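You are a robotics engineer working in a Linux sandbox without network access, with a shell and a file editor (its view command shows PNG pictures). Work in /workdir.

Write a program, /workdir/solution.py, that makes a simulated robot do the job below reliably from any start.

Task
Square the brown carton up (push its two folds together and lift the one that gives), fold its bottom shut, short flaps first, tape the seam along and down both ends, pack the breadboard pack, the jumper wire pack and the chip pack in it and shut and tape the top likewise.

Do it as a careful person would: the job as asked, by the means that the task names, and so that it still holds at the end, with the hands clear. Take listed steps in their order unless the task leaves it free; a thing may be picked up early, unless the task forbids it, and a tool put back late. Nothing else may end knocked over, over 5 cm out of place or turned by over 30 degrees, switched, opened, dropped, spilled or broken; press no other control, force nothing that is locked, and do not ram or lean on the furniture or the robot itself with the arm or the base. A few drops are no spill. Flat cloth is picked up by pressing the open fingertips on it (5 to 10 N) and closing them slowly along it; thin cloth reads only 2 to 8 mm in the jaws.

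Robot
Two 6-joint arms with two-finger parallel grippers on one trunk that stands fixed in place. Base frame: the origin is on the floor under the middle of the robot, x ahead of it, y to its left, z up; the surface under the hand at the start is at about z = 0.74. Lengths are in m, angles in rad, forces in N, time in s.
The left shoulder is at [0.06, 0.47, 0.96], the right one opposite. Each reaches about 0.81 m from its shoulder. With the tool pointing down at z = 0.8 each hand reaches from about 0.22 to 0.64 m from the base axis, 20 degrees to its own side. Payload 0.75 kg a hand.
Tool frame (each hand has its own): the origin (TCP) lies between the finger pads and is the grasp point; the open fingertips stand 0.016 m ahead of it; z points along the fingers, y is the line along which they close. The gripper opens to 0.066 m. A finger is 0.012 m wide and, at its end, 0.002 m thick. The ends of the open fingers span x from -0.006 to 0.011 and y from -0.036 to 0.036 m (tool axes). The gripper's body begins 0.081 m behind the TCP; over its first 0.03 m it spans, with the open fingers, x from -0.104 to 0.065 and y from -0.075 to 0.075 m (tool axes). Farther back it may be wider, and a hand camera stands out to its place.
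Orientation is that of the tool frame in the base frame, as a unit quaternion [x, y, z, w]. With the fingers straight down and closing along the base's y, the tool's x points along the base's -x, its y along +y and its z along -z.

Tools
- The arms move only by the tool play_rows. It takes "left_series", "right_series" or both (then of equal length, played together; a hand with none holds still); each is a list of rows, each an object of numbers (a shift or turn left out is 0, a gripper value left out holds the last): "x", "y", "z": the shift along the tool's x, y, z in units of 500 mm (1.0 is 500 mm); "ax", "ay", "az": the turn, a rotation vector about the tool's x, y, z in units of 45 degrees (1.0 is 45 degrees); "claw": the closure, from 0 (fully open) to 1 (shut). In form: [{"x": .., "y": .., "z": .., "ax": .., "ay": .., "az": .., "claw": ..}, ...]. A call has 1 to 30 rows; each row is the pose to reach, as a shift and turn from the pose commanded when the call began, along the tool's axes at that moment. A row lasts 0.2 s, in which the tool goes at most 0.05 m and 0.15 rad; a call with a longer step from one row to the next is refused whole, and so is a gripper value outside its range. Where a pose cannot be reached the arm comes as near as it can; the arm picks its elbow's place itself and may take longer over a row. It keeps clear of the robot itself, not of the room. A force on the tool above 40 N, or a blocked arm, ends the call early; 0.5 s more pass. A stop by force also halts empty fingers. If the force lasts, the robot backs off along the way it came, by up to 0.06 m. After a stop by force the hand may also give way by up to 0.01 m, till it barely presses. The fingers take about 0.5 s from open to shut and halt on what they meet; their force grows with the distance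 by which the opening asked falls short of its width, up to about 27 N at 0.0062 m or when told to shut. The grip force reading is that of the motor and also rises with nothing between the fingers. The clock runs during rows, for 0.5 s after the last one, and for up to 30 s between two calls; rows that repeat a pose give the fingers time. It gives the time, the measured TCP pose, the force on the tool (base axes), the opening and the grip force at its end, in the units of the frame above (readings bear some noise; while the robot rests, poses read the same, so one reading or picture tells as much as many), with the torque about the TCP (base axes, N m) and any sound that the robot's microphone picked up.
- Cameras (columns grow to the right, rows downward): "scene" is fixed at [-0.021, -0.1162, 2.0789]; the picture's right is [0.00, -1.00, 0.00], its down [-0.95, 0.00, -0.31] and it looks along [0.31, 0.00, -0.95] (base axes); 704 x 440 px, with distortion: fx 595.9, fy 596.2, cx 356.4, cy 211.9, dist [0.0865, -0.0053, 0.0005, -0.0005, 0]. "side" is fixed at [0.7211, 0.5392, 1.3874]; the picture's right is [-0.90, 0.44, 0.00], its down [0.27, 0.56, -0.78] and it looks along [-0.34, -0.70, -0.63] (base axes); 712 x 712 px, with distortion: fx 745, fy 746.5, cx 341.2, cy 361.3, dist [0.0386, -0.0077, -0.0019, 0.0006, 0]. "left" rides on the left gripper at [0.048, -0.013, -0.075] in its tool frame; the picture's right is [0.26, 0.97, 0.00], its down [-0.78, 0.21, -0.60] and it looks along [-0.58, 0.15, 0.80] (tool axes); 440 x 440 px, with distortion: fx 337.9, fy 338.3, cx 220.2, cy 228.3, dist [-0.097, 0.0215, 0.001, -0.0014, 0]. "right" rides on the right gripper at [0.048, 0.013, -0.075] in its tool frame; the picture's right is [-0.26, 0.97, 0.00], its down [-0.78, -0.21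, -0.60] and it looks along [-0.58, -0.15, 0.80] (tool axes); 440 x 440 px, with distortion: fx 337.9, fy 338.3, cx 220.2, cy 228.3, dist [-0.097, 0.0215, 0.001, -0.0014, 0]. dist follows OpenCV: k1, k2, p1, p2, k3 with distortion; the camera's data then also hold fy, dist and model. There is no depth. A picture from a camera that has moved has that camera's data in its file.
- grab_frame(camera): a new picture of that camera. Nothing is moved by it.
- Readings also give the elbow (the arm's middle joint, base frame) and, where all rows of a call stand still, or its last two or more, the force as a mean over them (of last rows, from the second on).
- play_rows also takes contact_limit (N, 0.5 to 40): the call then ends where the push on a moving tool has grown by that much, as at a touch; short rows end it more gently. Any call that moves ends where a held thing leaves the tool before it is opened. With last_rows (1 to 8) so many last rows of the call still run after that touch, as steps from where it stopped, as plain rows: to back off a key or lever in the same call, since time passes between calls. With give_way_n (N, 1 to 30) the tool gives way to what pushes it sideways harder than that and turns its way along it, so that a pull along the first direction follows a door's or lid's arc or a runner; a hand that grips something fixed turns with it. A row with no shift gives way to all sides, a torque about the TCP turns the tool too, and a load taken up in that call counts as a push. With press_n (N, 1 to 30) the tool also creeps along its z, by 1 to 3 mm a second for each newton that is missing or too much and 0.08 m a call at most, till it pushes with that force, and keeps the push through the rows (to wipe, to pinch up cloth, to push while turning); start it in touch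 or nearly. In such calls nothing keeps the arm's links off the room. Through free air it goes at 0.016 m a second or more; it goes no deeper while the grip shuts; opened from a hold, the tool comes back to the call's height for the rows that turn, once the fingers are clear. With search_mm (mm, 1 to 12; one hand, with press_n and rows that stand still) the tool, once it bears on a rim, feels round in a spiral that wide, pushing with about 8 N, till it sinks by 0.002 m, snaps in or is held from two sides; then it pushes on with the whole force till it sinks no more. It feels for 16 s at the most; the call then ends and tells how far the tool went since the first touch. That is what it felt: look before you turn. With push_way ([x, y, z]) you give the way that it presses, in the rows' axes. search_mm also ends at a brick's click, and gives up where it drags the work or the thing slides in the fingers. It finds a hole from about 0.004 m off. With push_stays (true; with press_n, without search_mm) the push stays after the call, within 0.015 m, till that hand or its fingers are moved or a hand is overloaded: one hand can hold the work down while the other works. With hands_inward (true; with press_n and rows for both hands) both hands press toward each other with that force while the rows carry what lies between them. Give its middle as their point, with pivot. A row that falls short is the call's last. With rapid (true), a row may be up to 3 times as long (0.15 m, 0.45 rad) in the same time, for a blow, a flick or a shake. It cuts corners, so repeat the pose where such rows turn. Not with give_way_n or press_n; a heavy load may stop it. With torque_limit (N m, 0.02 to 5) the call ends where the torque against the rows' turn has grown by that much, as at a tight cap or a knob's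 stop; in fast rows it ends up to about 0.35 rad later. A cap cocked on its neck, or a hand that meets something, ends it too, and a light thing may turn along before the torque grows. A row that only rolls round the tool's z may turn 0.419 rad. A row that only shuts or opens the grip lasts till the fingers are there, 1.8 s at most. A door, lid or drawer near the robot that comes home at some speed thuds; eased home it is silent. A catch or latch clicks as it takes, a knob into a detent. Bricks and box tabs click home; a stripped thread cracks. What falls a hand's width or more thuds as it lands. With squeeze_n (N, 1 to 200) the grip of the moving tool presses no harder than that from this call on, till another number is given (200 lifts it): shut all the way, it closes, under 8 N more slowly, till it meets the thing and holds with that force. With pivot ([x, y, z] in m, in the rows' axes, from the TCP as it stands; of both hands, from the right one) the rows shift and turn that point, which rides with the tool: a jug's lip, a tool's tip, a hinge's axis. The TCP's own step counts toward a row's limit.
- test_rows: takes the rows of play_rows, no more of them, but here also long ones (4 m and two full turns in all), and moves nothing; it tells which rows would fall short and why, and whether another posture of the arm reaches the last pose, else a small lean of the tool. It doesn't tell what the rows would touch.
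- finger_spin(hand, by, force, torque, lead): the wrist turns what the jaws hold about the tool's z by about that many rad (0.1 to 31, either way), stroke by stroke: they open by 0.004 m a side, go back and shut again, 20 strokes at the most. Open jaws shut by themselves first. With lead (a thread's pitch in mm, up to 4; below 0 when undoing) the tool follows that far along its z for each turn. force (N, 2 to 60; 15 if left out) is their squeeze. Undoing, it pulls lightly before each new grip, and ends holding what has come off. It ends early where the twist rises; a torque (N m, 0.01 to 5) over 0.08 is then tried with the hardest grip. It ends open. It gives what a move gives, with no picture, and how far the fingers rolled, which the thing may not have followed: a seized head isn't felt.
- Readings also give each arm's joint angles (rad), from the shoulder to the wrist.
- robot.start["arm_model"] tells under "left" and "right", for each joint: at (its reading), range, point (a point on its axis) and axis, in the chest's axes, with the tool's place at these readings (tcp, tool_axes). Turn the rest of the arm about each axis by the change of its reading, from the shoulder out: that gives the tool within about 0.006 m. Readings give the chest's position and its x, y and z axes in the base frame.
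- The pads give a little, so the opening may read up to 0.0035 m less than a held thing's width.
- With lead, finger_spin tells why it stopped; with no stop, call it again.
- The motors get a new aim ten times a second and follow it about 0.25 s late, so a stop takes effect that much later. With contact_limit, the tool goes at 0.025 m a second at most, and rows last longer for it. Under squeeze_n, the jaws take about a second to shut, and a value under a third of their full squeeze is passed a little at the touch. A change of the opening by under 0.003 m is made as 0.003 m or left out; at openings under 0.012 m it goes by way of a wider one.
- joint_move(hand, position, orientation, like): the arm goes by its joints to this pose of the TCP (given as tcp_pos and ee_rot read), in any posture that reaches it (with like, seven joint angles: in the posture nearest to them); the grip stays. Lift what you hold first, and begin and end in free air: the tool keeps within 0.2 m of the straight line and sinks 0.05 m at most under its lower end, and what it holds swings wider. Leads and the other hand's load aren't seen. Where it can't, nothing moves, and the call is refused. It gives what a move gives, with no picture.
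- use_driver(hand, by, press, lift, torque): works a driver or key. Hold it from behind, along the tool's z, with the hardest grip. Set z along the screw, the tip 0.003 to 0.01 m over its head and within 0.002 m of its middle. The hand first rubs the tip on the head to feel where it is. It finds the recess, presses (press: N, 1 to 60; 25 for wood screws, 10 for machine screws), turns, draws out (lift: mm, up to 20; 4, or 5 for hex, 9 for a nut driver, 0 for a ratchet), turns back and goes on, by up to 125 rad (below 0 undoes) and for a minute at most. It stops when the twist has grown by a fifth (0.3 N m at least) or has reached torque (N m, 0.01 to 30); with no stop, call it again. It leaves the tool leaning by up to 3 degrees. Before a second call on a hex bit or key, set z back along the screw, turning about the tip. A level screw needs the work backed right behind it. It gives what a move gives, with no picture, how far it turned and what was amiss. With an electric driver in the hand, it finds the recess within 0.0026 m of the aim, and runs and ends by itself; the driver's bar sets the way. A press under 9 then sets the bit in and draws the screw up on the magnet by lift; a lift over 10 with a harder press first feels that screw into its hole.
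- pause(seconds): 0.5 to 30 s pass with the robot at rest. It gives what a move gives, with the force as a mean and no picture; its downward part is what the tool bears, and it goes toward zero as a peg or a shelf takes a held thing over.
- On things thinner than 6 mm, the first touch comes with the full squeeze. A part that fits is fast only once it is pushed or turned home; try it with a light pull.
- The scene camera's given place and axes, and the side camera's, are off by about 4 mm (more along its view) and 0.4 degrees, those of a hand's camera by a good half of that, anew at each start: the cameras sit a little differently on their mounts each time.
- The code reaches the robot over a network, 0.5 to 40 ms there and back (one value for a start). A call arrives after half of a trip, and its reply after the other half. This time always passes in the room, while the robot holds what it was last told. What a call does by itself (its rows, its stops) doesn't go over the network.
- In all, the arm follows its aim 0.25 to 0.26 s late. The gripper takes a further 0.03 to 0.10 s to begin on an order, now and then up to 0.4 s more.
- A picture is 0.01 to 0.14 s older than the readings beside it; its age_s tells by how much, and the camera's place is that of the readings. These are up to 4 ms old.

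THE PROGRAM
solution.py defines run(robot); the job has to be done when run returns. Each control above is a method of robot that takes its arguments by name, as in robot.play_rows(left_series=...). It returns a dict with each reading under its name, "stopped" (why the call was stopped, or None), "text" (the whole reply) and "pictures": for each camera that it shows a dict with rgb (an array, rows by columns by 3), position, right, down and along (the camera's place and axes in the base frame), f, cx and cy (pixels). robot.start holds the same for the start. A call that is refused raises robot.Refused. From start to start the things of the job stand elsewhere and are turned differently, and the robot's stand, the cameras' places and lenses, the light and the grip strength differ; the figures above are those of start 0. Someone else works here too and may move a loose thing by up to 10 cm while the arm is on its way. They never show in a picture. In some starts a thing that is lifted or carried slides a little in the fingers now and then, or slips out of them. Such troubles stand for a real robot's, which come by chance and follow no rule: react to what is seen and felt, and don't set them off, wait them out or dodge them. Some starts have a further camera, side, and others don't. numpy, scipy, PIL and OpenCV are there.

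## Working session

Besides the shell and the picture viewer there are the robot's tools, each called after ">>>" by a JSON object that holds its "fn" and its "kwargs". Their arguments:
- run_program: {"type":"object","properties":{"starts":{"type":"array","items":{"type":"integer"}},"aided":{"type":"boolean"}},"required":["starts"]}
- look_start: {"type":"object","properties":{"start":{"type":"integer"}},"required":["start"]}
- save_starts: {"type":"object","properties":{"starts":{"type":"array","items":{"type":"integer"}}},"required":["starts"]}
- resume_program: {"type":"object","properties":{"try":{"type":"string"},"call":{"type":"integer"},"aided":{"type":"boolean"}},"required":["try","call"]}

Start 0 reads:
time_s: 0.0
left_tcp_pos: [0.3366, 0.1067, 1.0278]
left_ee_rot: [0.003, 1.0, 0.006, -0.004]
left_contact_force: [-0.3, -1.1, 0.8]
left_torque: [0.03, -0.02, -0.01]
left_width: 0.066
left_grip_force: 0.2
left_joint angles: [0.92, 0.353, 0.0, 1.196, 0.0, 1.609, 0.915]
left_elbow: [0.1571, 0.3432, 1.2209]
right_tcp_pos: [0.3174, -0.1546, 1.0427]
right_ee_rot: [-0.001, 1.0, -0.006, -0.004]
right_contact_force: [-0.1, 0.1, -0.4]
right_torque: [-0.01, -0.01, 0.03]
right_width: 0.066
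right_grip_force: 0.3
right_joint angles: [0.887, 0.173, 0.0, 1.408, -0.002, 1.576, 0.885]
right_elbow: [0.129, -0.385, 1.2452]
chest position: [0.0, 0.0001, 0.96]
chest axes: [[1.0, -0.0002, 0.0], [0.0002, 1.0, 0.0], [0.0, 0.0, 1.0]]
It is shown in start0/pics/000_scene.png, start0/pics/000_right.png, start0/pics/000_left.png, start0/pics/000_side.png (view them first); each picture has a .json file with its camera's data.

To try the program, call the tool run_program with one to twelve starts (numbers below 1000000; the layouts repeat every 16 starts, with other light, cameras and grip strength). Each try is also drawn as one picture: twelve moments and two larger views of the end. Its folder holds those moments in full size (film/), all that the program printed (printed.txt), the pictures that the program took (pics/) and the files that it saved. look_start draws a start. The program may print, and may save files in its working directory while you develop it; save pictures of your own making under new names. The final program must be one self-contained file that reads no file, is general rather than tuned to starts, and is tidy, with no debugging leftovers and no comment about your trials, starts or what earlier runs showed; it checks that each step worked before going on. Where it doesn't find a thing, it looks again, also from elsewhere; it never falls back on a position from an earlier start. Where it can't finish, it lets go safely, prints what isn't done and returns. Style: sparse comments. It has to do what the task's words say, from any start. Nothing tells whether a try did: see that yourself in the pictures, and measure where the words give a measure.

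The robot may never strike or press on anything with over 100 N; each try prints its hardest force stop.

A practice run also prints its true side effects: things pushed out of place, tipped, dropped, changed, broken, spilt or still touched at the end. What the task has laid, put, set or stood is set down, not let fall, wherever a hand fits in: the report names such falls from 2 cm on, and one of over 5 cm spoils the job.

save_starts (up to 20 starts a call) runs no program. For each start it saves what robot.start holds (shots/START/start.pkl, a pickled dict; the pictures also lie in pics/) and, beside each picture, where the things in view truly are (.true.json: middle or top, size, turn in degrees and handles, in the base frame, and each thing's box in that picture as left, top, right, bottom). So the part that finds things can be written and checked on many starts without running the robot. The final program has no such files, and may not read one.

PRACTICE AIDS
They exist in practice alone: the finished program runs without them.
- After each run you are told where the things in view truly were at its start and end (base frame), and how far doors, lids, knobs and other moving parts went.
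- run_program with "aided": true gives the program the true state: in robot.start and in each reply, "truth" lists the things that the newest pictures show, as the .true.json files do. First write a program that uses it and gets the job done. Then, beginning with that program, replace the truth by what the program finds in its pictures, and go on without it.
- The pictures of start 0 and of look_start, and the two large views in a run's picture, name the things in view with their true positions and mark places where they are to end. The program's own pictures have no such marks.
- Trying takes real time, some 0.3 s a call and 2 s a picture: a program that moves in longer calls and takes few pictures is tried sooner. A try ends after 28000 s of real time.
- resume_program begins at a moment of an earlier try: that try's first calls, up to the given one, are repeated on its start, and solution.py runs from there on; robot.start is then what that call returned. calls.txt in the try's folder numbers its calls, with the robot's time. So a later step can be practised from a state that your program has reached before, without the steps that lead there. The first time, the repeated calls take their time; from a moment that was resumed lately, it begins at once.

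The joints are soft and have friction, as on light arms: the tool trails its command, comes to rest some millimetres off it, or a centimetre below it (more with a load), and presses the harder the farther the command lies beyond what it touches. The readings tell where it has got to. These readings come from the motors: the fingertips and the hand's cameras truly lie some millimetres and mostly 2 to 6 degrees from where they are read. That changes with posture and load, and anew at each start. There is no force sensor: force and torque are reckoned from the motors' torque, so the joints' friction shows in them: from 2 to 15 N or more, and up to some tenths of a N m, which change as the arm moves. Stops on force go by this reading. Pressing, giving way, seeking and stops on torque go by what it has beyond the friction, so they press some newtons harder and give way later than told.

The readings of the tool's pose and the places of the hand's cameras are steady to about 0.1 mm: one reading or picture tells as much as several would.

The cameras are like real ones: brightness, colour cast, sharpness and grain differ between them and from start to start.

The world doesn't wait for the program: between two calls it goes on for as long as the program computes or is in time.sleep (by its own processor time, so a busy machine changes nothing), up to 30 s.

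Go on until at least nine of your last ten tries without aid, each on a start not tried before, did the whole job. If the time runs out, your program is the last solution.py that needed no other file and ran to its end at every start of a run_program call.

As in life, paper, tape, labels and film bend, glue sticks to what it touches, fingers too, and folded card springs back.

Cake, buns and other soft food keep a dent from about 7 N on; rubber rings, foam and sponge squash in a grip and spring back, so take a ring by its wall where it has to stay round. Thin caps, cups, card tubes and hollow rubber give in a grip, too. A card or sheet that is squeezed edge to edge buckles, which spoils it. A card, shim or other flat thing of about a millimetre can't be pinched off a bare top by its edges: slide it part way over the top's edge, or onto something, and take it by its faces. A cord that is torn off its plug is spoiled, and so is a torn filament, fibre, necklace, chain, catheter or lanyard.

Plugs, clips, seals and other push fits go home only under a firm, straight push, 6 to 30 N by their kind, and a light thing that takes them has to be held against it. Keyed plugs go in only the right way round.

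```bash
cd /workdir; ls -laR . | head -50; cat start0/pics/*.json; nproc; free -g; python3 -V
```

```text
.:
total 16
drwxr-xr-x  4 agent agent 4096 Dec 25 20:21 .
drwxr-xr-x 22 root  root  4096 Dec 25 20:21 ..
drwxr-xr-x  2 agent agent 4096 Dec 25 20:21 pics
drwxr-xr-x  3 agent agent 4096 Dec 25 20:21 start0

./pics:
total 8
drwxr-xr-x 2 agent agent 4096 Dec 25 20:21 .
drwxr-xr-x 4 agent agent 4096 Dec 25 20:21 ..

./start0:
total 12
drwxr-xr-x 3 agent agent 4096 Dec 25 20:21 .
drwxr-xr-x 4 agent agent 4096 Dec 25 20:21 ..
drwxr-xr-x 2 agent agent 4096 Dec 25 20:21 pics

./start0/pics:
total 1680
drwxr-xr-x 2 agent agent   4096 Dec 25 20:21 .
drwxr-xr-x 3 agent agent   4096 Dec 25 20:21 ..
-rw-r--r-- 1 agent agent    273 Jan  1  1970 000_left.json
-rw-r--r-- 1 agent agent 271255 Jan  1  1970 000_left.png
-rw-r--r-- 1 agent agent    276 Jan  1  1970 000_right.json
-rw-r--r-- 1 agent agent 297798 Jan  1  1970 000_right.png
-rw-r--r-- 1 agent agent    265 Jan  1  1970 000_scene.json
-rw-r--r-- 1 agent agent 379689 Jan  1  1970 000_scene.png
-rw-r--r-- 1 agent agent    277 Jan  1  1970 000_side.json
-rw-r--r-- 1 agent agent 738346 Jan  1  1970 000_side.png
{"position": [0.2897, 0.0931, 1.1029], "right": [-0.2505, 0.968, 0.0136], "down": [0.7822, 0.1941, 0.5919], "along": [0.5704, 0.1589, -0.8059], "f": 337.9, "cx": 220.2, "cy": 228.3, "fy": 338.3, "dist": [-0.097, 0.0215, 0.001, -0.0014, 0], "model": "radial", "age_s": 0.14}{"position": [0.2702, -0.1409, 1.118], "right": [0.2545, 0.967, -0.0151], "down": [0.7812, -0.1963, 0.5927], "along": [0.5702, -0.1625, -0.8053], "f": 337.9, "cx": 220.2, "cy": 228.3, "fy": 338.3, "dist": [-0.097, 0.0215, 0.001, -0.0014, 0], "model": "radial", "age_s": 0.131}{"position": [-0.021, -0.1162, 2.0789], "right": [0.0, -1.0, 0.0], "down": [-0.9519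, 0.0, -0.3065], "along": [0.3065, 0.0, -0.9519], "f": 595.9, "cx": 356.4, "cy": 211.9, "fy": 596.2, "dist": [0.0865, -0.0053, 0.0005, -0.0005, 0], "model": "radial", "age_s": 0.121}{"position": [0.7211, 0.5392, 1.3874], "right": [-0.8992, 0.4375, 0.0], "down": [0.2747, 0.5646, -0.7783], "along": [-0.3405, -0.6999, -0.6278], "f": 745.0, "cx": 341.2, "cy": 361.3, "fy": 746.5, "dist": [0.0386, -0.0077, -0.0019, 0.0006, 0], "model": "radial", "age_s": 0.129}2
               total        used        free      shared  buff/cache   available
Mem:               3           0           3           0           0           3
Swap:              0           0           0
Python 3.13.15
```

View /workdir/start0/pics/000_scene.png

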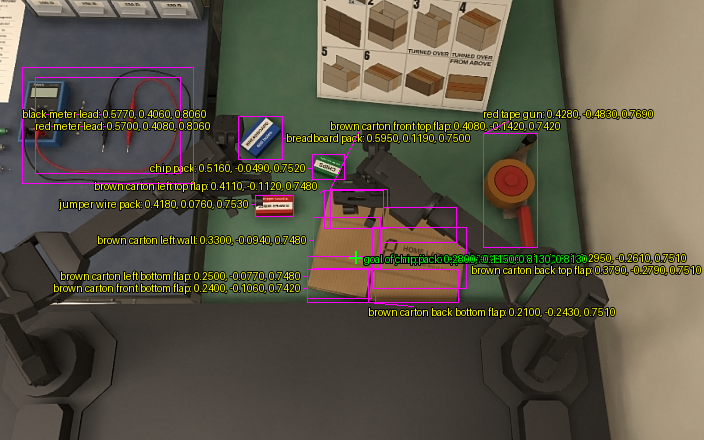

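View /workdir/start0/pics/000_side.png

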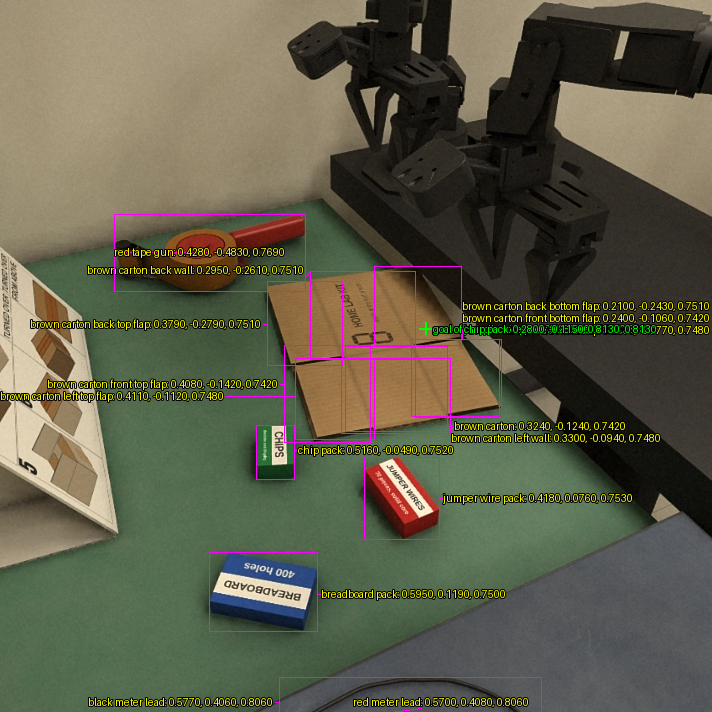

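View /workdir/start0/pics/000_left.png

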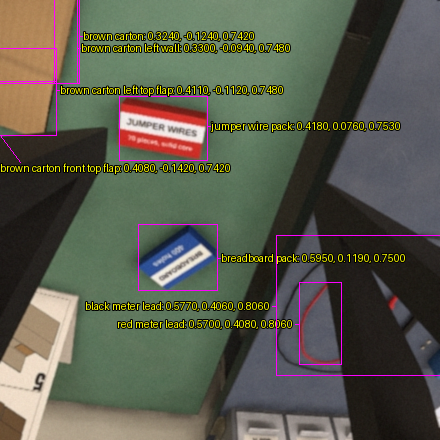

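View /workdir/start0/pics/000_right.png

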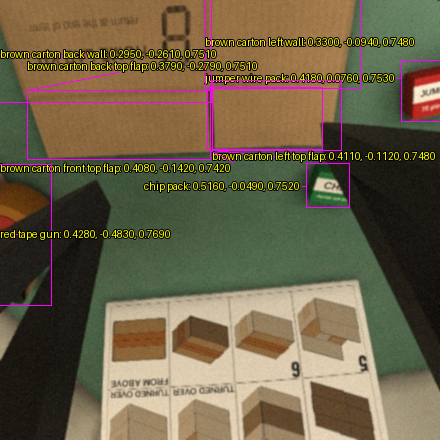

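>>> {"fn": "save_starts", "kwargs": {"starts": [0,1,2,3,4,5,6,7,8,9,10,11,12,13,14,15]}}

```text
shots/0: start.pkl, pics/000_scene.true.json, pics/000_right.true.json, pics/000_left.true.json, pics/000_side.true.json
shots/1: start.pkl, pics/000_scene.true.json, pics/000_right.true.json, pics/000_left.true.json, pics/000_side.true.json
shots/2: start.pkl, pics/000_scene.true.json, pics/000_right.true.json, pics/000_left.true.json, pics/000_side.true.json
shots/3: start.pkl, pics/000_scene.true.json, pics/000_right.true.json, pics/000_left.true.json, pics/000_side.true.json
shots/4: start.pkl, pics/000_scene.true.json, pics/000_right.true.json, pics/000_left.true.json, pics/000_side.true.json
shots/5: start.pkl, pics/000_scene.true.json, pics/000_right.true.json, pics/000_left.true.json, pics/000_side.true.json
shots/6: start.pkl, pics/000_scene.true.json, pics/000_right.true.json, pics/000_left.true.json, pics/000_side.true.json
shots/7: start.pkl, pics/000_scene.true.json, pics/000_right.true.json, pics/000_left.true.json, pics/000_side.true.json
shots/8: start.pkl, pics/000_scene.true.json, pics/000_right.true.json, pics/000_left.true.json, pics/000_side.true.json
shots/9: start.pkl, pics/000_scene.true.json, pics/000_right.true.json, pics/000_left.true.json, pics/000_side.true.json
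shots/10: start.pkl, pics/000_scene.true.json, pics/000_right.true.json, pics/000_left.true.json, pics/000_side.true.json
shots/11: start.pkl, pics/000_scene.true.json, pics/000_right.true.json, pics/000_left.true.json, pics/000_side.true.json
shots/12: start.pkl, pics/000_scene.true.json, pics/000_right.true.json, pics/000_left.true.json, pics/000_side.true.json
shots/13: start.pkl, pics/000_scene.true.json, pics/000_right.true.json, pics/000_left.true.json, pics/000_side.true.json
shots/14: start.pkl, pics/000_scene.true.json, pics/000_right.true.json, pics/000_left.true.json, pics/000_side.true.json
shots/15: start.pkl, pics/000_scene.true.json, pics/000_right.true.json, pics/000_left.true.json, pics/000_side.true.json
```

```bash
cd /workdir; ls -R shots/0 shots/1; cat shots/0/pics/000_scene.true.json; echo; python3 -c "
import pickle
d=pickle.load(open('shots/0/start.pkl','rb'))
for k,v in d.items():
    if k=='pictures':
        for c,p in v.items(): print(c,{a:(b if a!='rgb' else b.shape) for a,b in p.items()})
    else: print(k,repr(v))
"; pip list 2>/dev/null
```

```text
shots/0:
pics
start.pkl

shots/0/pics:
000_left.json
000_left.png
000_left.true.json
000_right.json
000_right.png
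000_right.true.json
000_scene.json
000_scene.png
000_scene.true.json
000_side.json
000_side.png
000_side.true.json

shots/1:
pics
start.pkl

shots/1/pics:
000_left.json
000_left.png
000_left.true.json
000_right.json
000_right.png
000_right.true.json
000_scene.json
000_scene.png
000_scene.true.json
000_side.json
000_side.png
000_side.true.json
{"time_s": 0.0, "things": [{"name": "brown carton", "centre": [0.324, -0.124, 0.742], "size": [0.2, 0.101, 0.004], "yaw": -102.0, "tilt": 0, "foot_top_z": [0.74, 0.743]}, {"name": "breadboard pack", "centre": [0.595, 0.119, 0.75], "size": [0.092, 0.057, 0.02], "yaw": -38.0, "tilt": 0, "foot_top_z": [0.74, 0.76], "box": [238, 116, 282, 159]}, {"name": "brown carton inside", "top": [0.28, -0.115, 0.813], "size": [0.188, 0.128], "yaw": -102.0}, {"name": "jumper wire pack", "centre": [0.418, 0.076, 0.753], "size": [0.086, 0.044, 0.026], "yaw": 91.0, "tilt": 0, "foot_top_z": [0.74, 0.766], "box": [255, 195, 293, 216]}, {"name": "chip pack", "centre": [0.516, -0.049, 0.752], "size": [0.064, 0.042, 0.024], "yaw": 68.0, "tilt": 0, "foot_top_z": [0.74, 0.764], "box": [312, 154, 344, 179]}, {"name": "brown carton left wall", "centre": [0.33, -0.094, 0.748], "moves": "turns", "axis": [-0.98, 0.21, 0.0], "pivot": [0.316, -0.163, 0.749], "now": 2.0, "shut_open": [90.0, 0.0], "box": [313, 217, 380, 268]}, {"name": "brown carton left top flap", "centre": [0.411, -0.112, 0.748], "handles": [[0.438, -0.117, 0.748]], "moves": "turns", "axis": [0.21, 0.98, -0.03], "pivot": [0.376, -0.104, 0.748], "now": 0.0, "shut_open": [90.0, 0.0], "box": [324, 190, 383, 228]}, {"name": "brown carton left bottom flap", "centre": [0.25, -0.077, 0.748], "handles": [[0.218, -0.093, 0.749]], "moves": "turns", "axis": [-0.21, -0.98, 0.03], "pivot": [0.285, -0.085, 0.748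], "now": 0.0, "shut_open": [90.0, 0.0], "box": [307, 256, 371, 298]}, {"name": "brown carton back wall", "centre": [0.295, -0.261, 0.751], "moves": "turns", "axis": [-0.98, 0.21, 0.0], "pivot": [0.274, -0.358, 0.749], "now": 178.0, "shut_open": [90.0, 0.0], "box": [372, 227, 466, 288]}, {"name": "brown carton front top flap", "centre": [0.408, -0.142, 0.742], "handles": [[0.435, -0.147, 0.742]], "moves": "turns", "axis": [-0.21, -0.98, 0.0], "pivot": [0.374, -0.134, 0.742], "now": 0.0, "shut_open": [90.0, 0.0], "box": [330, 189, 387, 228]}, {"name": "brown carton front bottom flap", "centre": [0.24, -0.106, 0.742], "handles": [[0.22, -0.069, 0.742]], "moves": "turns", "axis": [0.21, 0.98, 0.0], "pivot": [0.274, -0.113, 0.742], "now": 0.0, "shut_open": [90.0, 0.0], "box": [307, 269, 375, 302]}, {"name": "brown carton back top flap", "centre": [0.379, -0.279, 0.751], "handles": [[0.406, -0.284, 0.751]], "moves": "turns", "axis": [0.21, 0.98, 0.0], "pivot": [0.344, -0.271, 0.751], "now": 0.0, "shut_open": [90.0, 0.0], "box": [383, 207, 456, 242]}, {"name": "brown carton back bottom flap", "centre": [0.21, -0.243, 0.751], "handles": [[0.177, -0.269, 0.751]], "moves": "turns", "axis": [-0.21, -0.98, 0.0], "pivot": [0.245, -0.25, 0.751], "now": 0.0, "shut_open": [90.0, 0.0], "box": [368, 269, 458, 302]}, {"name": "red meter lead", "centre": [0.57, 0.408, 0.806], "corners": [[0.721, 0.371, 0.802], [0.544, 0.587, 0.854], [0.484, 0.52, 0.802], [0.604, 0.302, 0.802]], "top_z": 0.855, "box": [35, 77, 180, 173]}, {"name": "black meter lead", "centre": [0.577, 0.406, 0.806], "corners": [[0.724, 0.314, 0.802], [0.728, 0.448, 0.802], [0.473, 0.592, 0.81], [0.49, 0.308, 0.802]], "top_z": 0.854, "box": [22, 67, 193, 183]}, {"name": "red tape gun", "centre": [0.428, -0.483, 0.769], "size":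 [0.307, 0.125, 0.058], "yaw": 2.0, "tilt": 0, "foot_top_z": [0.74, 0.798], "handles": [[0.335, -0.504, 0.769]], "box": [483, 133, 537, 247]}]}
stopped None
text 'time_s: 0.0\nleft_tcp_pos: [0.3366, 0.1067, 1.0278]\nleft_ee_rot: [0.003, 1.0, 0.006, -0.004]\nleft_contact_force: [-0.3, -1.1, 0.8]\nleft_torque: [0.03, -0.02, -0.01]\nleft_width: 0.066\nleft_grip_force: 0.2\nleft_joint angles: [0.92, 0.353, 0.0, 1.196, 0.0, 1.609, 0.915]\nleft_elbow: [0.1571, 0.3432, 1.2209]\nright_tcp_pos: [0.3174, -0.1546, 1.0427]\nright_ee_rot: [-0.001, 1.0, -0.006, -0.004]\nright_contact_force: [-0.1, 0.1, -0.4]\nright_torque: [-0.01, -0.01, 0.03]\nright_width: 0.066\nright_grip_force: 0.3\nright_joint angles: [0.887, 0.173, 0.0, 1.408, -0.002, 1.576, 0.885]\nright_elbow: [0.129, -0.385, 1.2452]\nchest position: [0.0, 0.0001, 0.96]\nchest axes: [[1.0, -0.0002, 0.0], [0.0002, 1.0, 0.0], [0.0, 0.0, 1.0]]'
time_s 0.0
left_tcp_pos [0.3366, 0.1067, 1.0278]
left_ee_rot [0.003, 1.0, 0.006, -0.004]
left_contact_force [-0.3, -1.1, 0.8]
left_torque [0.03, -0.02, -0.01]
left_width 0.066
left_grip_force 0.2
left_joint angles [0.92, 0.353, 0.0, 1.196, 0.0, 1.609, 0.915]
left_elbow [0.1571, 0.3432, 1.2209]
right_tcp_pos [0.3174, -0.1546, 1.0427]
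right_ee_rot [-0.001, 1.0, -0.006, -0.004]
right_contact_force [-0.1, 0.1, -0.4]
right_torque [-0.01, -0.01, 0.03]
right_width 0.066
right_grip_force 0.3
right_joint angles [0.887, 0.173, 0.0, 1.408, -0.002, 1.576, 0.885]
right_elbow [0.129, -0.385, 1.2452]
chest position [0.0, 0.0001, 0.96]
chest axes [[1.0, -0.0002, 0.0], [0.0002, 1.0, 0.0], [0.0, 0.0, 1.0]]
scene {'position': array([-0.021 , -0.1162,  2.0789]), 'right': array([ 0., -1.,  0.]), 'down': array([-0.9519,  0.    , -0.3065]), 'along': array([ 0.3065,  0.    , -0.9519]), 'f': 595.9, 'cx': 356.4, 'cy': 211.9, 'fy': 596.2, 'dist': array([ 0.0865, -0.0053,  0.0005, -0.0005,  0.    ]), 'model': 'radial', 'age_s': 0.121, 'rgb': (440, 704, 3)}
right {'position': array([ 0.2702, -0.1409,  1.118 ]), 'right': array([ 0.2545,  0.967 , -0.0151]), 'down': array([ 0.7812, -0.1963,  0.5927]), 'along': array([ 0.5702, -0.1625, -0.8053]), 'f': 337.9, 'cx': 220.2, 'cy': 228.3, 'fy': 338.3, 'dist': array([-0.097 ,  0.0215,  0.001 , -0.0014,  0.    ]), 'model': 'radial', 'age_s': 0.131, 'rgb': (440, 440, 3)}
left {'position': array([0.2897, 0.0931, 1.1029]), 'right': array([-0.2505,  0.968 ,  0.0136]), 'down': array([0.7822, 0.1941, 0.5919]), 'along': array([ 0.5704,  0.1589, -0.8059]), 'f': 337.9, 'cx': 220.2, 'cy': 228.3, 'fy': 338.3, 'dist': array([-0.097 ,  0.0215,  0.001 , -0.0014,  0.    ]), 'model': 'radial', 'age_s': 0.14, 'rgb': (440, 440, 3)}
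side {'position': array([0.7211, 0.5392, 1.3874]), 'right': array([-0.8992,  0.4375,  0.    ]), 'down': array([ 0.2747,  0.5646, -0.7783]), 'along': array([-0.3405, -0.6999, -0.6278]), 'f': 745.0, 'cx': 341.2, 'cy': 361.3, 'fy': 746.5, 'dist': array([ 0.0386, -0.0077, -0.0019,  0.0006,  0.    ]), 'model': 'radial', 'age_s': 0.129, 'rgb': (712, 712, 3)}
arm_model {'left': {'at': [0.92049, 0.35256, 0.00017, 1.19607, -0.00035, 1.6085, 0.91473], 'range': [[-3.05433, 3.05433], [-1.81514, 1.22173], [0.0, 0.0], [0.03491, 3.10669], [-3.05433, 3.05433], [-1.8326, 2.19911], [-3.05433, 3.05433]], 'point': [[0.06, 0.47, -0.048], [0.06, 0.47, 0.0], [0.06, 0.47, 0.0], [0.1565, 0.3431, 0.261], [0.2776, 0.1839, 0.2654], [0.3381, 0.1044, 0.2677], [0.3372, 0.1057, 0.1629]], 'axis': [[0.0, 0.0, -1.0], [0.7959, 0.6054, 0.0], [0.0, 0.0, 0.0], [0.7959, 0.6054, 0.0], [-0.6053, 0.7957, -0.0222], [0.7959, 0.6054, 0.0003], [0.0091, -0.0126, 0.9999]], 'slides': [False, False, False, False, False, False, False], 'tcp': [0.3364, 0.1069, 0.0679], 'tool_axes': [[-1.0, 0.0049, 0.0084], [0.005, 0.9999, 0.0125], [-0.0083, 0.0126, -0.9999]]}, 'right': {'at': [0.88715, 0.17226, 0.0, 1.40813, -0.00122, 1.57586, 0.88418], 'range': [[-3.05433, 3.05433], [-1.81514, 1.22173], [0.0, 0.0], [0.03491, 3.10669], [-3.05433, 3.05433], [-1.8326, 2.19911], [-3.05433, 3.05433]], 'point': [[0.06, -0.47, -0.048], [0.06, -0.47, 0.0], [0.06, -0.47, 0.0], [0.1296, -0.3846, 0.2853], [0.2559, -0.2296, 0.2834], [0.3191, -0.1521, 0.2825], [0.3182, -0.1534, 0.1777]], 'axis': [[0.0, 0.0, 1.0], [-0.7752, 0.6317, 0.0], [0.0, 0.0, 0.0], [-0.7752, 0.6317, 0.0], [0.6317, 0.7752, -0.0096], [-0.7752, 0.6317, -0.0012], [-0.0083, -0.0122, -0.9999]], 'slides': [False, False, False, False, False, False, False], 'tcp': [0.3175, -0.1545, 0.0827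], 'tool_axes': [[-1.0, -0.0021, 0.0076], [-0.0021, 0.9999, -0.0122], [-0.0075, -0.0122, -0.9999]]}}
```

```bash
cd /workdir; python3 -c "
import json,pickle,os
for s in range(16):
    d=pickle.load(open(f'shots/{s}/start.pkl','rb'))
    print('---',s,list(d['pictures']), d['chest position'], d['left_tcp_pos'], d['right_tcp_pos'], d['pictures']['scene']['position'], d['pictures']['scene']['f'], d['pictures']['scene']['rgb'].shape)
    seen={}
    for c in d['pictures']:
        for t in json.load(open(f'shots/{s}/pics/000_{c}.true.json'))['things']:
            seen.setdefault(t['name'],t)
    for n,t in seen.items():
        if 'flap' in n: continue
        print('  ',n,{k:v for k,v in t.items() if k not in('name','box','corners','moves','shut_open','tilt')})
"
python3 -c "
import numpy,scipy,cv2,PIL;print(numpy.__version__,scipy.__version__,cv2.__version__,PIL.__version__)
for m in ['mujoco','matplotlib','numba','torch','sklearn','skimage']:
    try: __import__(m);print(m,'ok')
    except Exception as e: print(m,'no')
"; which gcc g++ cc
```

```text
--- 0 ['scene', 'right', 'left', 'side'] [0.0, 0.0001, 0.96] [0.3366, 0.1067, 1.0278] [0.3174, -0.1546, 1.0427] [-0.021  -0.1162  2.0789] 595.9 (440, 704, 3)
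   brown carton {'centre': [0.324, -0.124, 0.742], 'size': [0.2, 0.101, 0.004], 'yaw': -102.0, 'foot_top_z': [0.74, 0.743]}
   breadboard pack {'centre': [0.595, 0.119, 0.75], 'size': [0.092, 0.057, 0.02], 'yaw': -38.0, 'foot_top_z': [0.74, 0.76]}
   brown carton inside {'top': [0.28, -0.115, 0.813], 'size': [0.188, 0.128], 'yaw': -102.0}
   jumper wire pack {'centre': [0.418, 0.076, 0.753], 'size': [0.086, 0.044, 0.026], 'yaw': 91.0, 'foot_top_z': [0.74, 0.766]}
   chip pack {'centre': [0.516, -0.049, 0.752], 'size': [0.064, 0.042, 0.024], 'yaw': 68.0, 'foot_top_z': [0.74, 0.764]}
   brown carton left wall {'centre': [0.33, -0.094, 0.748], 'axis': [-0.98, 0.21, 0.0], 'pivot': [0.316, -0.163, 0.749], 'now': 2.0}
   brown carton back wall {'centre': [0.295, -0.261, 0.751], 'axis': [-0.98, 0.21, 0.0], 'pivot': [0.274, -0.358, 0.749], 'now': 178.0}
   red meter lead {'centre': [0.57, 0.408, 0.806], 'top_z': 0.855}
   black meter lead {'centre': [0.577, 0.406, 0.806], 'top_z': 0.854}
   red tape gun {'centre': [0.428, -0.483, 0.769], 'size': [0.307, 0.125, 0.058], 'yaw': 2.0, 'foot_top_z': [0.74, 0.798], 'handles': [[0.335, -0.504, 0.769]]}
--- 1 ['scene', 'right', 'left', 'side'] [-0.0001, 0.0, 0.9599] [0.3417, 0.0867, 1.006] [0.3589, -0.2129, 1.0132] [0.2983 0.1526 1.6703] 577.4 (440, 704, 3)
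   brown carton {'centre': [0.415, -0.155, 0.742], 'size': [0.2, 0.101, 0.004], 'yaw': -73.0, 'foot_top_z': [0.74, 0.743]}
   breadboard pack {'centre': [0.439, 0.085, 0.75], 'size': [0.092, 0.057, 0.02], 'yaw': 136.0, 'foot_top_z': [0.74, 0.76]}
   brown carton inside {'top': [0.373, -0.168, 0.813], 'size': [0.188, 0.128], 'yaw': -73.0}
   jumper wire pack {'centre': [0.254, -0.019, 0.753], 'size': [0.086, 0.044, 0.026], 'yaw': 93.0, 'foot_top_z': [0.74, 0.766]}
   chip pack {'centre': [0.602, 0.031, 0.752], 'size': [0.064, 0.042, 0.024], 'yaw': -34.0, 'foot_top_z': [0.74, 0.764]}
   brown carton left wall {'centre': [0.406, -0.126, 0.748], 'axis': [-0.96, -0.3, 0.0], 'pivot': [0.427, -0.193, 0.749], 'now': 2.0}
   brown carton back wall {'centre': [0.456, -0.288, 0.751], 'axis': [-0.96, -0.3, 0.0], 'pivot': [0.486, -0.384, 0.749], 'now': 178.0}
   red meter lead {'centre': [0.57, 0.358, 0.806], 'top_z': 0.855}
   black meter lead {'centre': [0.577, 0.356, 0.806], 'top_z': 0.854}
   red tape gun {'centre': [0.521, -0.517, 0.769], 'size': [0.307, 0.125, 0.058], 'yaw': 12.0, 'foot_top_z': [0.74, 0.798], 'handles': [[0.433, -0.553, 0.769]]}
--- 2 ['scene', 'right', 'left', 'side'] [0.0, 0.0001, 0.96] [0.3493, 0.0452, 0.998] [0.3256, -0.2622, 1.0563] [ 0.1319 -0.1331  2.102 ] 595.9 (440, 704, 3)
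   brown carton {'centre': [0.365, -0.16, 0.742], 'size': [0.2, 0.101, 0.004], 'yaw': -90.0, 'foot_top_z': [0.74, 0.743]}
   breadboard pack {'centre': [0.525, 0.026, 0.75], 'size': [0.092, 0.057, 0.02], 'yaw': -21.0, 'foot_top_z': [0.74, 0.76]}
   brown carton inside {'top': [0.32, -0.16, 0.813], 'size': [0.188, 0.128], 'yaw': -90.0}
   jumper wire pack {'centre': [0.411, 0.013, 0.753], 'size': [0.086, 0.044, 0.026], 'yaw': -96.0, 'foot_top_z': [0.74, 0.766]}
   chip pack {'centre': [0.282, -0.017, 0.752], 'size': [0.064, 0.042, 0.024], 'yaw': -15.0, 'foot_top_z': [0.74, 0.764]}
   brown carton left wall {'centre': [0.365, -0.13, 0.748], 'axis': [-1.0, 0.0, 0.0], 'pivot': [0.365, -0.2, 0.749], 'now': 2.0}
   brown carton back wall {'centre': [0.365, -0.3, 0.751], 'axis': [-1.0, 0.0, 0.0], 'pivot': [0.365, -0.4, 0.749], 'now': 178.0}
   red tape gun {'centre': [0.414, -0.511, 0.769], 'size': [0.307, 0.125, 0.058], 'yaw': 10.0, 'foot_top_z': [0.74, 0.798], 'handles': [[0.325, -0.544, 0.769]]}
   red meter lead {'centre': [0.57, 0.358, 0.806], 'top_z': 0.855}
   black meter lead {'centre': [0.577, 0.356, 0.806], 'top_z': 0.854}
--- 3 ['scene', 'right', 'left', 'side'] [-0.0001, -0.0001, 0.96] [0.3772, 0.1764, 0.9875] [0.2655, -0.1125, 1.0746] [0.3019 0.0041 1.6832] 459.5 (440, 704, 3)
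   brown carton {'centre': [0.487, -0.042, 0.742], 'size': [0.2, 0.101, 0.004], 'yaw': -73.0, 'foot_top_z': [0.74, 0.743]}
   breadboard pack {'centre': [0.524, 0.144, 0.75], 'size': [0.092, 0.057, 0.02], 'yaw': 2.0, 'foot_top_z': [0.74, 0.76]}
   brown carton inside {'top': [0.444, -0.055, 0.813], 'size': [0.188, 0.128], 'yaw': -73.0}
   jumper wire pack {'centre': [0.393, 0.122, 0.753], 'size': [0.086, 0.044, 0.026], 'yaw': 4.0, 'foot_top_z': [0.74, 0.766]}
   chip pack {'centre': [0.311, 0.037, 0.752], 'size': [0.064, 0.042, 0.024], 'yaw': -98.0, 'foot_top_z': [0.74, 0.764]}
   brown carton left wall {'centre': [0.478, -0.013, 0.748], 'axis': [-0.95, -0.3, 0.0], 'pivot': [0.499, -0.08, 0.749], 'now': 2.0}
   red meter lead {'centre': [0.57, 0.408, 0.806], 'top_z': 0.855}
   black meter lead {'centre': [0.576, 0.406, 0.806], 'top_z': 0.854}
   red meter probe {'centre': [0.596, 0.41, 0.806], 'size': [0.011, 0.132, 0.011], 'yaw': -90.0, 'foot_top_z': [0.8, 0.811]}
   black meter probe {'centre': [0.596, 0.465, 0.806], 'size': [0.011, 0.132, 0.011], 'yaw': -90.0, 'foot_top_z': [0.8, 0.811]}
   brown carton back wall {'centre': [0.529, -0.175, 0.751], 'axis': [-0.95, -0.3, 0.0], 'pivot': [0.559, -0.271, 0.749], 'now': 178.0}
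--- 4 ['scene', 'right', 'left', 'side'] [0.0001, -0.0002, 0.96] [0.3377, 0.1014, 0.9766] [0.3915, -0.2159, 0.9811] [ 0.0736 -0.0809  1.7429] 487.2 (440, 704, 3)
   brown carton {'centre': [0.365, -0.11, 0.742], 'size': [0.2, 0.101, 0.004], 'yaw': -90.0, 'foot_top_z': [0.74, 0.743]}
   breadboard pack {'centre': [0.568, 0.031, 0.75], 'size': [0.092, 0.057, 0.02], 'yaw': -20.0, 'foot_top_z': [0.74, 0.76]}
   brown carton inside {'top': [0.32, -0.11, 0.813], 'size': [0.188, 0.128], 'yaw': -90.0}
   jumper wire pack {'centre': [0.395, 0.143, 0.753], 'size': [0.086, 0.044, 0.026], 'yaw': -43.0, 'foot_top_z': [0.74, 0.766]}
   chip pack {'centre': [0.402, 0.057, 0.752], 'size': [0.064, 0.042, 0.024], 'yaw': -173.0, 'foot_top_z': [0.74, 0.764]}
   brown carton back wall {'centre': [0.365, -0.25, 0.751], 'axis': [-1.0, 0.0, 0.0], 'pivot': [0.365, -0.35, 0.749], 'now': 178.0}
   brown carton left wall {'centre': [0.365, -0.08, 0.748], 'axis': [-1.0, 0.0, 0.0], 'pivot': [0.365, -0.15, 0.749], 'now': 2.0}
   red tape gun {'centre': [0.414, -0.461, 0.769], 'size': [0.307, 0.125, 0.058], 'yaw': 10.0, 'foot_top_z': [0.74, 0.798], 'handles': [[0.325, -0.494, 0.769]]}
   red meter lead {'centre': [0.57, 0.408, 0.806], 'top_z': 0.855}
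   black meter lead {'centre': [0.577, 0.406, 0.806], 'top_z': 0.854}
--- 5 ['scene', 'right', 'left', 'side'] [0.0001, 0.0001, 0.9599] [0.3308, 0.1233, 1.0108] [0.3278, -0.1295, 1.0085] [ 0.2227 -0.3808  2.0034] 595.9 (440, 704, 3)
   brown carton {'centre': [0.49, -0.1, 0.742], 'size': [0.2, 0.101, 0.004], 'yaw': -86.0, 'foot_top_z': [0.74, 0.743]}
   breadboard pack {'centre': [0.521, 0.138, 0.75], 'size': [0.092, 0.057, 0.02], 'yaw': -119.0, 'foot_top_z': [0.74, 0.76]}
   brown carton inside {'top': [0.445, -0.103, 0.813], 'size': [0.188, 0.128], 'yaw': -86.0}
   jumper wire pack {'centre': [0.341, 0.159, 0.753], 'size': [0.086, 0.044, 0.026], 'yaw': 166.0, 'foot_top_z': [0.74, 0.766]}
   chip pack {'centre': [0.329, 0.044, 0.752], 'size': [0.064, 0.042, 0.024], 'yaw': -71.0, 'foot_top_z': [0.74, 0.764]}
   brown carton left wall {'centre': [0.487, -0.069, 0.748], 'axis': [-1.0, -0.08, 0.0], 'pivot': [0.493, -0.139, 0.749], 'now': 2.0}
   brown carton back wall {'centre': [0.5, -0.239, 0.751], 'axis': [-1.0, -0.08, 0.0], 'pivot': [0.508, -0.339, 0.749], 'now': 178.0}
   red tape gun {'centre': [0.494, -0.435, 0.769], 'size': [0.307, 0.125, 0.058], 'yaw': 28.0, 'foot_top_z': [0.74, 0.798], 'handles': [[0.42, -0.495, 0.769]]}
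   red meter lead {'centre': [0.57, 0.408, 0.806], 'top_z': 0.855}
   black meter lead {'centre': [0.577, 0.406, 0.806], 'top_z': 0.854}
--- 6 ['scene', 'right', 'left', 'side'] [-0.0001, -0.0001, 0.9598] [0.3353, 0.1099, 1.0456] [0.3449, -0.2345, 0.9852] [ 0.1144 -0.0916  1.7219] 395.8 (440, 704, 3)
   brown carton {'centre': [0.311, -0.117, 0.742], 'size': [0.2, 0.101, 0.004], 'yaw': -91.0, 'foot_top_z': [0.74, 0.743]}
   breadboard pack {'centre': [0.513, 0.094, 0.75], 'size': [0.092, 0.057, 0.02], 'yaw': -108.0, 'foot_top_z': [0.74, 0.76]}
   brown carton inside {'top': [0.267, -0.116, 0.813], 'size': [0.188, 0.128], 'yaw': -91.0}
   jumper wire pack {'centre': [0.334, 0.111, 0.753], 'size': [0.086, 0.044, 0.026], 'yaw': 100.0, 'foot_top_z': [0.74, 0.766]}
   chip pack {'centre': [0.224, 0.051, 0.752], 'size': [0.064, 0.042, 0.024], 'yaw': 103.0, 'foot_top_z': [0.74, 0.764]}
   brown carton back wall {'centre': [0.308, -0.257, 0.751], 'axis': [-1.0, 0.02, 0.0], 'pivot': [0.306, -0.357, 0.749], 'now': 178.0}
   brown carton left wall {'centre': [0.312, -0.087, 0.748], 'axis': [-1.0, 0.02, 0.0], 'pivot': [0.31, -0.157, 0.749], 'now': 2.0}
   red tape gun {'centre': [0.502, -0.425, 0.769], 'size': [0.307, 0.125, 0.058], 'yaw': 23.0, 'foot_top_z': [0.74, 0.798], 'handles': [[0.422, -0.477, 0.769]]}
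   red meter lead {'centre': [0.57, 0.408, 0.806], 'top_z': 0.855}
   black meter lead {'centre': [0.577, 0.406, 0.806], 'top_z': 0.854}
--- 7 ['scene', 'right', 'left', 'side'] [0.0001, 0.0001, 0.96] [0.286, 0.0389, 1.0416] [0.3721, -0.27, 0.9825] [ 0.1998 -0.0793  1.8033] 425.5 (440, 704, 3)
   brown carton {'centre': [0.362, -0.149, 0.742], 'size': [0.2, 0.101, 0.004], 'yaw': -113.0, 'foot_top_z': [0.74, 0.743]}
   breadboard pack {'centre': [0.525, -0.008, 0.75], 'size': [0.092, 0.057, 0.02], 'yaw': -11.0, 'foot_top_z': [0.74, 0.76]}
   brown carton inside {'top': [0.321, -0.132, 0.813], 'size': [0.188, 0.128], 'yaw': -113.0}
   jumper wire pack {'centre': [0.411, 0.019, 0.753], 'size': [0.086, 0.044, 0.026], 'yaw': -162.0, 'foot_top_z': [0.74, 0.766]}
   chip pack {'centre': [0.388, 0.096, 0.752], 'size': [0.064, 0.042, 0.024], 'yaw': 8.0, 'foot_top_z': [0.74, 0.764]}
   brown carton back wall {'centre': [0.306, -0.278, 0.751], 'axis': [-0.92, 0.4, 0.0], 'pivot': [0.267, -0.37, 0.749], 'now': 178.0}
   brown carton left wall {'centre': [0.374, -0.122, 0.748], 'axis': [-0.92, 0.4, 0.0], 'pivot': [0.346, -0.186, 0.749], 'now': 2.0}
   red tape gun {'centre': [0.499, -0.485, 0.769], 'size': [0.307, 0.125, 0.058], 'yaw': 15.0, 'foot_top_z': [0.74, 0.798], 'handles': [[0.413, -0.525, 0.769]]}
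--- 8 ['scene', 'right', 'left', 'side'] [-0.0001, -0.0, 0.9602] [0.4006, 0.1136, 0.9662] [0.3271, -0.131, 0.9992] [0.268  0.2448 1.7433] 504.1 (440, 704, 3)
   brown carton {'centre': [0.365, -0.11, 0.742], 'size': [0.2, 0.101, 0.004], 'yaw': -90.0, 'foot_top_z': [0.74, 0.743]}
   breadboard pack {'centre': [0.532, 0.141, 0.75], 'size': [0.092, 0.057, 0.02], 'yaw': 54.0, 'foot_top_z': [0.74, 0.76]}
   brown carton inside {'top': [0.32, -0.11, 0.813], 'size': [0.188, 0.128], 'yaw': -90.0}
   jumper wire pack {'centre': [0.375, 0.053, 0.753], 'size': [0.086, 0.044, 0.026], 'yaw': -130.0, 'foot_top_z': [0.74, 0.766]}
   chip pack {'centre': [0.423, 0.187, 0.752], 'size': [0.064, 0.042, 0.024], 'yaw': 165.0, 'foot_top_z': [0.74, 0.764]}
   brown carton left wall {'centre': [0.365, -0.08, 0.748], 'axis': [-1.0, 0.0, 0.0], 'pivot': [0.365, -0.15, 0.749], 'now': 2.0}
   brown carton back wall {'centre': [0.365, -0.25, 0.751], 'axis': [-1.0, 0.0, 0.0], 'pivot': [0.365, -0.35, 0.749], 'now': 178.0}
   red meter lead {'centre': [0.57, 0.408, 0.806], 'top_z': 0.855}
   black meter lead {'centre': [0.577, 0.406, 0.806], 'top_z': 0.854}
   red meter probe {'centre': [0.596, 0.41, 0.806], 'size': [0.011, 0.132, 0.011], 'yaw': -90.0, 'foot_top_z': [0.8, 0.811]}
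--- 9 ['scene', 'right', 'left', 'side'] [0.0, -0.0001, 0.9599] [0.3428, 0.0807, 1.0016] [0.3472, -0.2323, 0.9979] [ 0.054  -0.0579  1.6681] 585.3 (440, 704, 3)
   brown carton {'centre': [0.391, -0.126, 0.742], 'size': [0.2, 0.101, 0.004], 'yaw': -111.0, 'foot_top_z': [0.74, 0.743]}
   breadboard pack {'centre': [0.5, 0.091, 0.75], 'size': [0.092, 0.057, 0.02], 'yaw': 93.0, 'foot_top_z': [0.74, 0.76]}
   brown carton inside {'top': [0.349, -0.11, 0.813], 'size': [0.188, 0.128], 'yaw': -111.0}
   jumper wire pack {'centre': [0.336, 0.135, 0.753], 'size': [0.086, 0.044, 0.026], 'yaw': 163.0, 'foot_top_z': [0.74, 0.766]}
   chip pack {'centre': [0.281, 0.057, 0.752], 'size': [0.064, 0.042, 0.024], 'yaw': 18.0, 'foot_top_z': [0.74, 0.764]}
   brown carton back wall {'centre': [0.341, -0.257, 0.751], 'axis': [-0.94, 0.35, 0.0], 'pivot': [0.306, -0.35, 0.749], 'now': 178.0}
   brown carton left wall {'centre': [0.401, -0.098, 0.748], 'axis': [-0.94, 0.35, 0.0], 'pivot': [0.377, -0.163, 0.749], 'now': 2.0}
   red tape gun {'centre': [0.434, -0.502, 0.769], 'size': [0.307, 0.125, 0.058], 'yaw': 10.0, 'foot_top_z': [0.74, 0.798], 'handles': [[0.345, -0.536, 0.769]]}
   carton leaflet {'centre': [0.669, -0.104, 0.873], 'size': [0.42, 0.193, 0.265], 'yaw': -86.0, 'foot_top_z': [0.74, 1.005]}
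   red meter lead {'centre': [0.57, 0.408, 0.806], 'top_z': 0.855}
--- 10 ['scene', 'right', 'left', 'side'] [0.0, 0.0001, 0.9601] [0.2809, 0.0665, 1.0567] [0.3818, -0.3031, 1.0068] [ 0.2474 -0.1351  1.7788] 380.5 (440, 704, 3)
   brown carton {'centre': [0.346, -0.127, 0.742], 'size': [0.2, 0.101, 0.004], 'yaw': -67.0, 'foot_top_z': [0.74, 0.743]}
   breadboard pack {'centre': [0.536, 0.042, 0.75], 'size': [0.092, 0.057, 0.02], 'yaw': -59.0, 'foot_top_z': [0.74, 0.76]}
   brown carton inside {'top': [0.305, -0.145, 0.813], 'size': [0.188, 0.128], 'yaw': -67.0}
   jumper wire pack {'centre': [0.419, 0.071, 0.753], 'size': [0.086, 0.044, 0.026], 'yaw': 63.0, 'foot_top_z': [0.74, 0.766]}
   chip pack {'centre': [0.269, 0.081, 0.752], 'size': [0.064, 0.042, 0.024], 'yaw': 109.0, 'foot_top_z': [0.74, 0.764]}
   brown carton back wall {'centre': [0.402, -0.256, 0.751], 'axis': [-0.92, -0.4, 0.0], 'pivot': [0.442, -0.347, 0.749], 'now': 178.0}
   red tape gun {'centre': [0.468, -0.469, 0.769], 'size': [0.307, 0.125, 0.058], 'yaw': 9.0, 'foot_top_z': [0.74, 0.798], 'handles': [[0.379, -0.501, 0.769]]}
   brown carton left wall {'centre': [0.334, -0.099, 0.748], 'axis': [-0.92, -0.4, 0.0], 'pivot': [0.362, -0.164, 0.749], 'now': 2.0}
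--- 11 ['scene', 'right', 'left', 'side'] [0.0, -0.0002, 0.9599] [0.2637, 0.1172, 1.0746] [0.3265, -0.1323, 1.0324] [0.3459 0.0068 1.7482] 459.3 (440, 704, 3)
   brown carton {'centre': [0.411, -0.099, 0.742], 'size': [0.2, 0.101, 0.004], 'yaw': -104.0, 'foot_top_z': [0.74, 0.743]}
   breadboard pack {'centre': [0.571, 0.13, 0.75], 'size': [0.092, 0.057, 0.02], 'yaw': 115.0, 'foot_top_z': [0.74, 0.76]}
   brown carton inside {'top': [0.368, -0.089, 0.813], 'size': [0.188, 0.128], 'yaw': -104.0}
   jumper wire pack {'centre': [0.364, 0.147, 0.753], 'size': [0.086, 0.044, 0.026], 'yaw': -15.0, 'foot_top_z': [0.74, 0.766]}
   chip pack {'centre': [0.248, 0.061, 0.752], 'size': [0.064, 0.042, 0.024], 'yaw': 123.0, 'foot_top_z': [0.74, 0.764]}
   brown carton back wall {'centre': [0.378, -0.235, 0.751], 'axis': [-0.97, 0.23, 0.0], 'pivot': [0.355, -0.332, 0.749], 'now': 178.0}
   brown carton left wall {'centre': [0.418, -0.07, 0.748], 'axis': [-0.97, 0.23, 0.0], 'pivot': [0.402, -0.138, 0.749], 'now': 2.0}
   red tape gun {'centre': [0.362, -0.434, 0.769], 'size': [0.307, 0.125, 0.058], 'yaw': 8.0, 'foot_top_z': [0.74, 0.798], 'handles': [[0.272, -0.464, 0.769]]}
--- 12 ['scene', 'right', 'left', 'side'] [0.0002, 0.0001, 0.9599] [0.3394, 0.0948, 1.0126] [0.3662, -0.2, 1.0421] [ 0.4056 -0.0219  1.8023] 518.2 (440, 704, 3)
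   brown carton {'centre': [0.354, -0.138, 0.742], 'size': [0.2, 0.101, 0.004], 'yaw': -73.0, 'foot_top_z': [0.74, 0.743]}
   breadboard pack {'centre': [0.636, 0.068, 0.75], 'size': [0.092, 0.057, 0.02], 'yaw': -28.0, 'foot_top_z': [0.74, 0.76]}
   brown carton inside {'top': [0.311, -0.151, 0.813], 'size': [0.188, 0.128], 'yaw': -73.0}
   jumper wire pack {'centre': [0.412, 0.163, 0.753], 'size': [0.086, 0.044, 0.026], 'yaw': 135.0, 'foot_top_z': [0.74, 0.766]}
   chip pack {'centre': [0.386, 0.024, 0.752], 'size': [0.064, 0.042, 0.024], 'yaw': -170.0, 'foot_top_z': [0.74, 0.764]}
   brown carton back wall {'centre': [0.394, -0.272, 0.751], 'axis': [-0.96, -0.29, 0.0], 'pivot': [0.422, -0.368, 0.749], 'now': 178.0}
   brown carton left wall {'centre': [0.345, -0.109, 0.748], 'axis': [-0.96, -0.29, 0.0], 'pivot': [0.365, -0.176, 0.749], 'now': 2.0}
   red tape gun {'centre': [0.493, -0.441, 0.769], 'size': [0.307, 0.125, 0.058], 'yaw': 13.0, 'foot_top_z': [0.74, 0.798], 'handles': [[0.406, -0.479, 0.769]]}
   red meter lead {'centre': [0.57, 0.408, 0.806], 'top_z': 0.855}
   black meter lead {'centre': [0.577, 0.406, 0.806], 'top_z': 0.854}
--- 13 ['scene', 'right', 'left', 'side'] [0.0, -0.0002, 0.96] [0.3504, 0.0328, 1.0091] [0.389, -0.3035, 0.9946] [-1.5000e-03 -3.2280e-01  2.0391e+00] 595.9 (440, 704, 3)
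   brown carton {'centre': [0.432, -0.21, 0.742], 'size': [0.2, 0.101, 0.004], 'yaw': -94.0, 'foot_top_z': [0.74, 0.743]}
   breadboard pack {'centre': [0.604, 0.08, 0.75], 'size': [0.092, 0.057, 0.02], 'yaw': 175.0, 'foot_top_z': [0.74, 0.76]}
   brown carton inside {'top': [0.388, -0.207, 0.813], 'size': [0.188, 0.128], 'yaw': -94.0}
   jumper wire pack {'centre': [0.517, -0.019, 0.753], 'size': [0.086, 0.044, 0.026], 'yaw': 87.0, 'foot_top_z': [0.74, 0.766]}
   chip pack {'centre': [0.371, 0.066, 0.752], 'size': [0.064, 0.042, 0.024], 'yaw': 15.0, 'foot_top_z': [0.74, 0.764]}
   brown carton back wall {'centre': [0.422, -0.349, 0.751], 'axis': [-1.0, 0.08, 0.0], 'pivot': [0.414, -0.449, 0.749], 'now': 178.0}
   brown carton left wall {'centre': [0.435, -0.18, 0.748], 'axis': [-1.0, 0.08, 0.0], 'pivot': [0.429, -0.25, 0.749], 'now': 2.0}
   red tape gun {'centre': [0.424, -0.537, 0.769], 'size': [0.307, 0.125, 0.058], 'yaw': 16.0, 'foot_top_z': [0.74, 0.798], 'handles': [[0.338, -0.579, 0.769]]}
   carton leaflet {'centre': [0.771, -0.275, 0.873], 'size': [0.42, 0.193, 0.265], 'yaw': -78.0, 'foot_top_z': [0.74, 1.005]}
--- 14 ['scene', 'right', 'left', 'side'] [0.0, 0.0, 0.9601] [0.3331, 0.1178, 1.0531] [0.3771, -0.1768, 0.9848] [0.3044 0.074  1.7328] 417.9 (440, 704, 3)
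   brown carton {'centre': [0.485, -0.087, 0.742], 'size': [0.2, 0.101, 0.004], 'yaw': -97.0, 'foot_top_z': [0.74, 0.743]}
   breadboard pack {'centre': [0.413, 0.112, 0.75], 'size': [0.092, 0.057, 0.02], 'yaw': 1.0, 'foot_top_z': [0.74, 0.76]}
   brown carton inside {'top': [0.441, -0.081, 0.813], 'size': [0.188, 0.128], 'yaw': -97.0}
   jumper wire pack {'centre': [0.533, 0.106, 0.753], 'size': [0.086, 0.044, 0.026], 'yaw': -56.0, 'foot_top_z': [0.74, 0.766]}
   chip pack {'centre': [0.315, 0.115, 0.752], 'size': [0.064, 0.042, 0.024], 'yaw': 105.0, 'foot_top_z': [0.74, 0.764]}
   brown carton back wall {'centre': [0.468, -0.225, 0.751], 'axis': [-0.99, 0.12, 0.0], 'pivot': [0.456, -0.325, 0.749], 'now': 178.0}
   brown carton left wall {'centre': [0.489, -0.057, 0.748], 'axis': [-0.99, 0.12, 0.0], 'pivot': [0.48, -0.126, 0.749], 'now': 2.0}
   red tape gun {'centre': [0.441, -0.464, 0.769], 'size': [0.307, 0.125, 0.058], 'yaw': -1.0, 'foot_top_z': [0.74, 0.798], 'handles': [[0.347, -0.48, 0.769]]}
--- 15 ['scene', 'right', 'left', 'side'] [-0.0002, 0.0001, 0.9601] [0.3384, 0.0986, 1.0249] [0.3939, -0.2322, 0.9716] [0.4003 0.0392 1.7463] 498.1 (440, 704, 3)
   brown carton {'centre': [0.423, -0.164, 0.742], 'size': [0.2, 0.101, 0.004], 'yaw': -86.0, 'foot_top_z': [0.74, 0.743]}
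   breadboard pack {'centre': [0.545, 0.014, 0.75], 'size': [0.092, 0.057, 0.02], 'yaw': 44.0, 'foot_top_z': [0.74, 0.76]}
   brown carton inside {'top': [0.378, -0.167, 0.813], 'size': [0.188, 0.128], 'yaw': -86.0}
   jumper wire pack {'centre': [0.4, 0.04, 0.753], 'size': [0.086, 0.044, 0.026], 'yaw': -4.0, 'foot_top_z': [0.74, 0.766]}
   chip pack {'centre': [0.248, 0.077, 0.752], 'size': [0.064, 0.042, 0.024], 'yaw': 141.0, 'foot_top_z': [0.74, 0.764]}
   brown carton back wall {'centre': [0.432, -0.304, 0.751], 'axis': [-1.0, -0.06, 0.0], 'pivot': [0.438, -0.403, 0.749], 'now': 178.0}
   brown carton left wall {'centre': [0.421, -0.134, 0.748], 'axis': [-1.0, -0.06, 0.0], 'pivot': [0.425, -0.204, 0.749], 'now': 2.0}
   red tape gun {'centre': [0.44, -0.52, 0.769], 'size': [0.307, 0.125, 0.058], 'yaw': 25.0, 'foot_top_z': [0.74, 0.798], 'handles': [[0.363, -0.575, 0.769]]}
   red meter lead {'centre': [0.57, 0.358, 0.806], 'top_z': 0.855}
   black meter lead {'centre': [0.576, 0.356, 0.806], 'top_z': 0.854}
2.3.5 1.16.1 4.12.0 12.3.0
mujoco ok
matplotlib no
numba no
torch no
sklearn no
skimage nowhich: no gcc in (/usr/local/sbin:/usr/local/bin:/usr/sbin:/usr/bin:/sbin:/bin)
which: no g++ in (/usr/local/sbin:/usr/local/bin:/usr/sbin:/usr/bin:/sbin:/bin)
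which: no cc in (/usr/local/sbin:/usr/local/bin:/usr/sbin:/usr/bin:/sbin:/bin)
```

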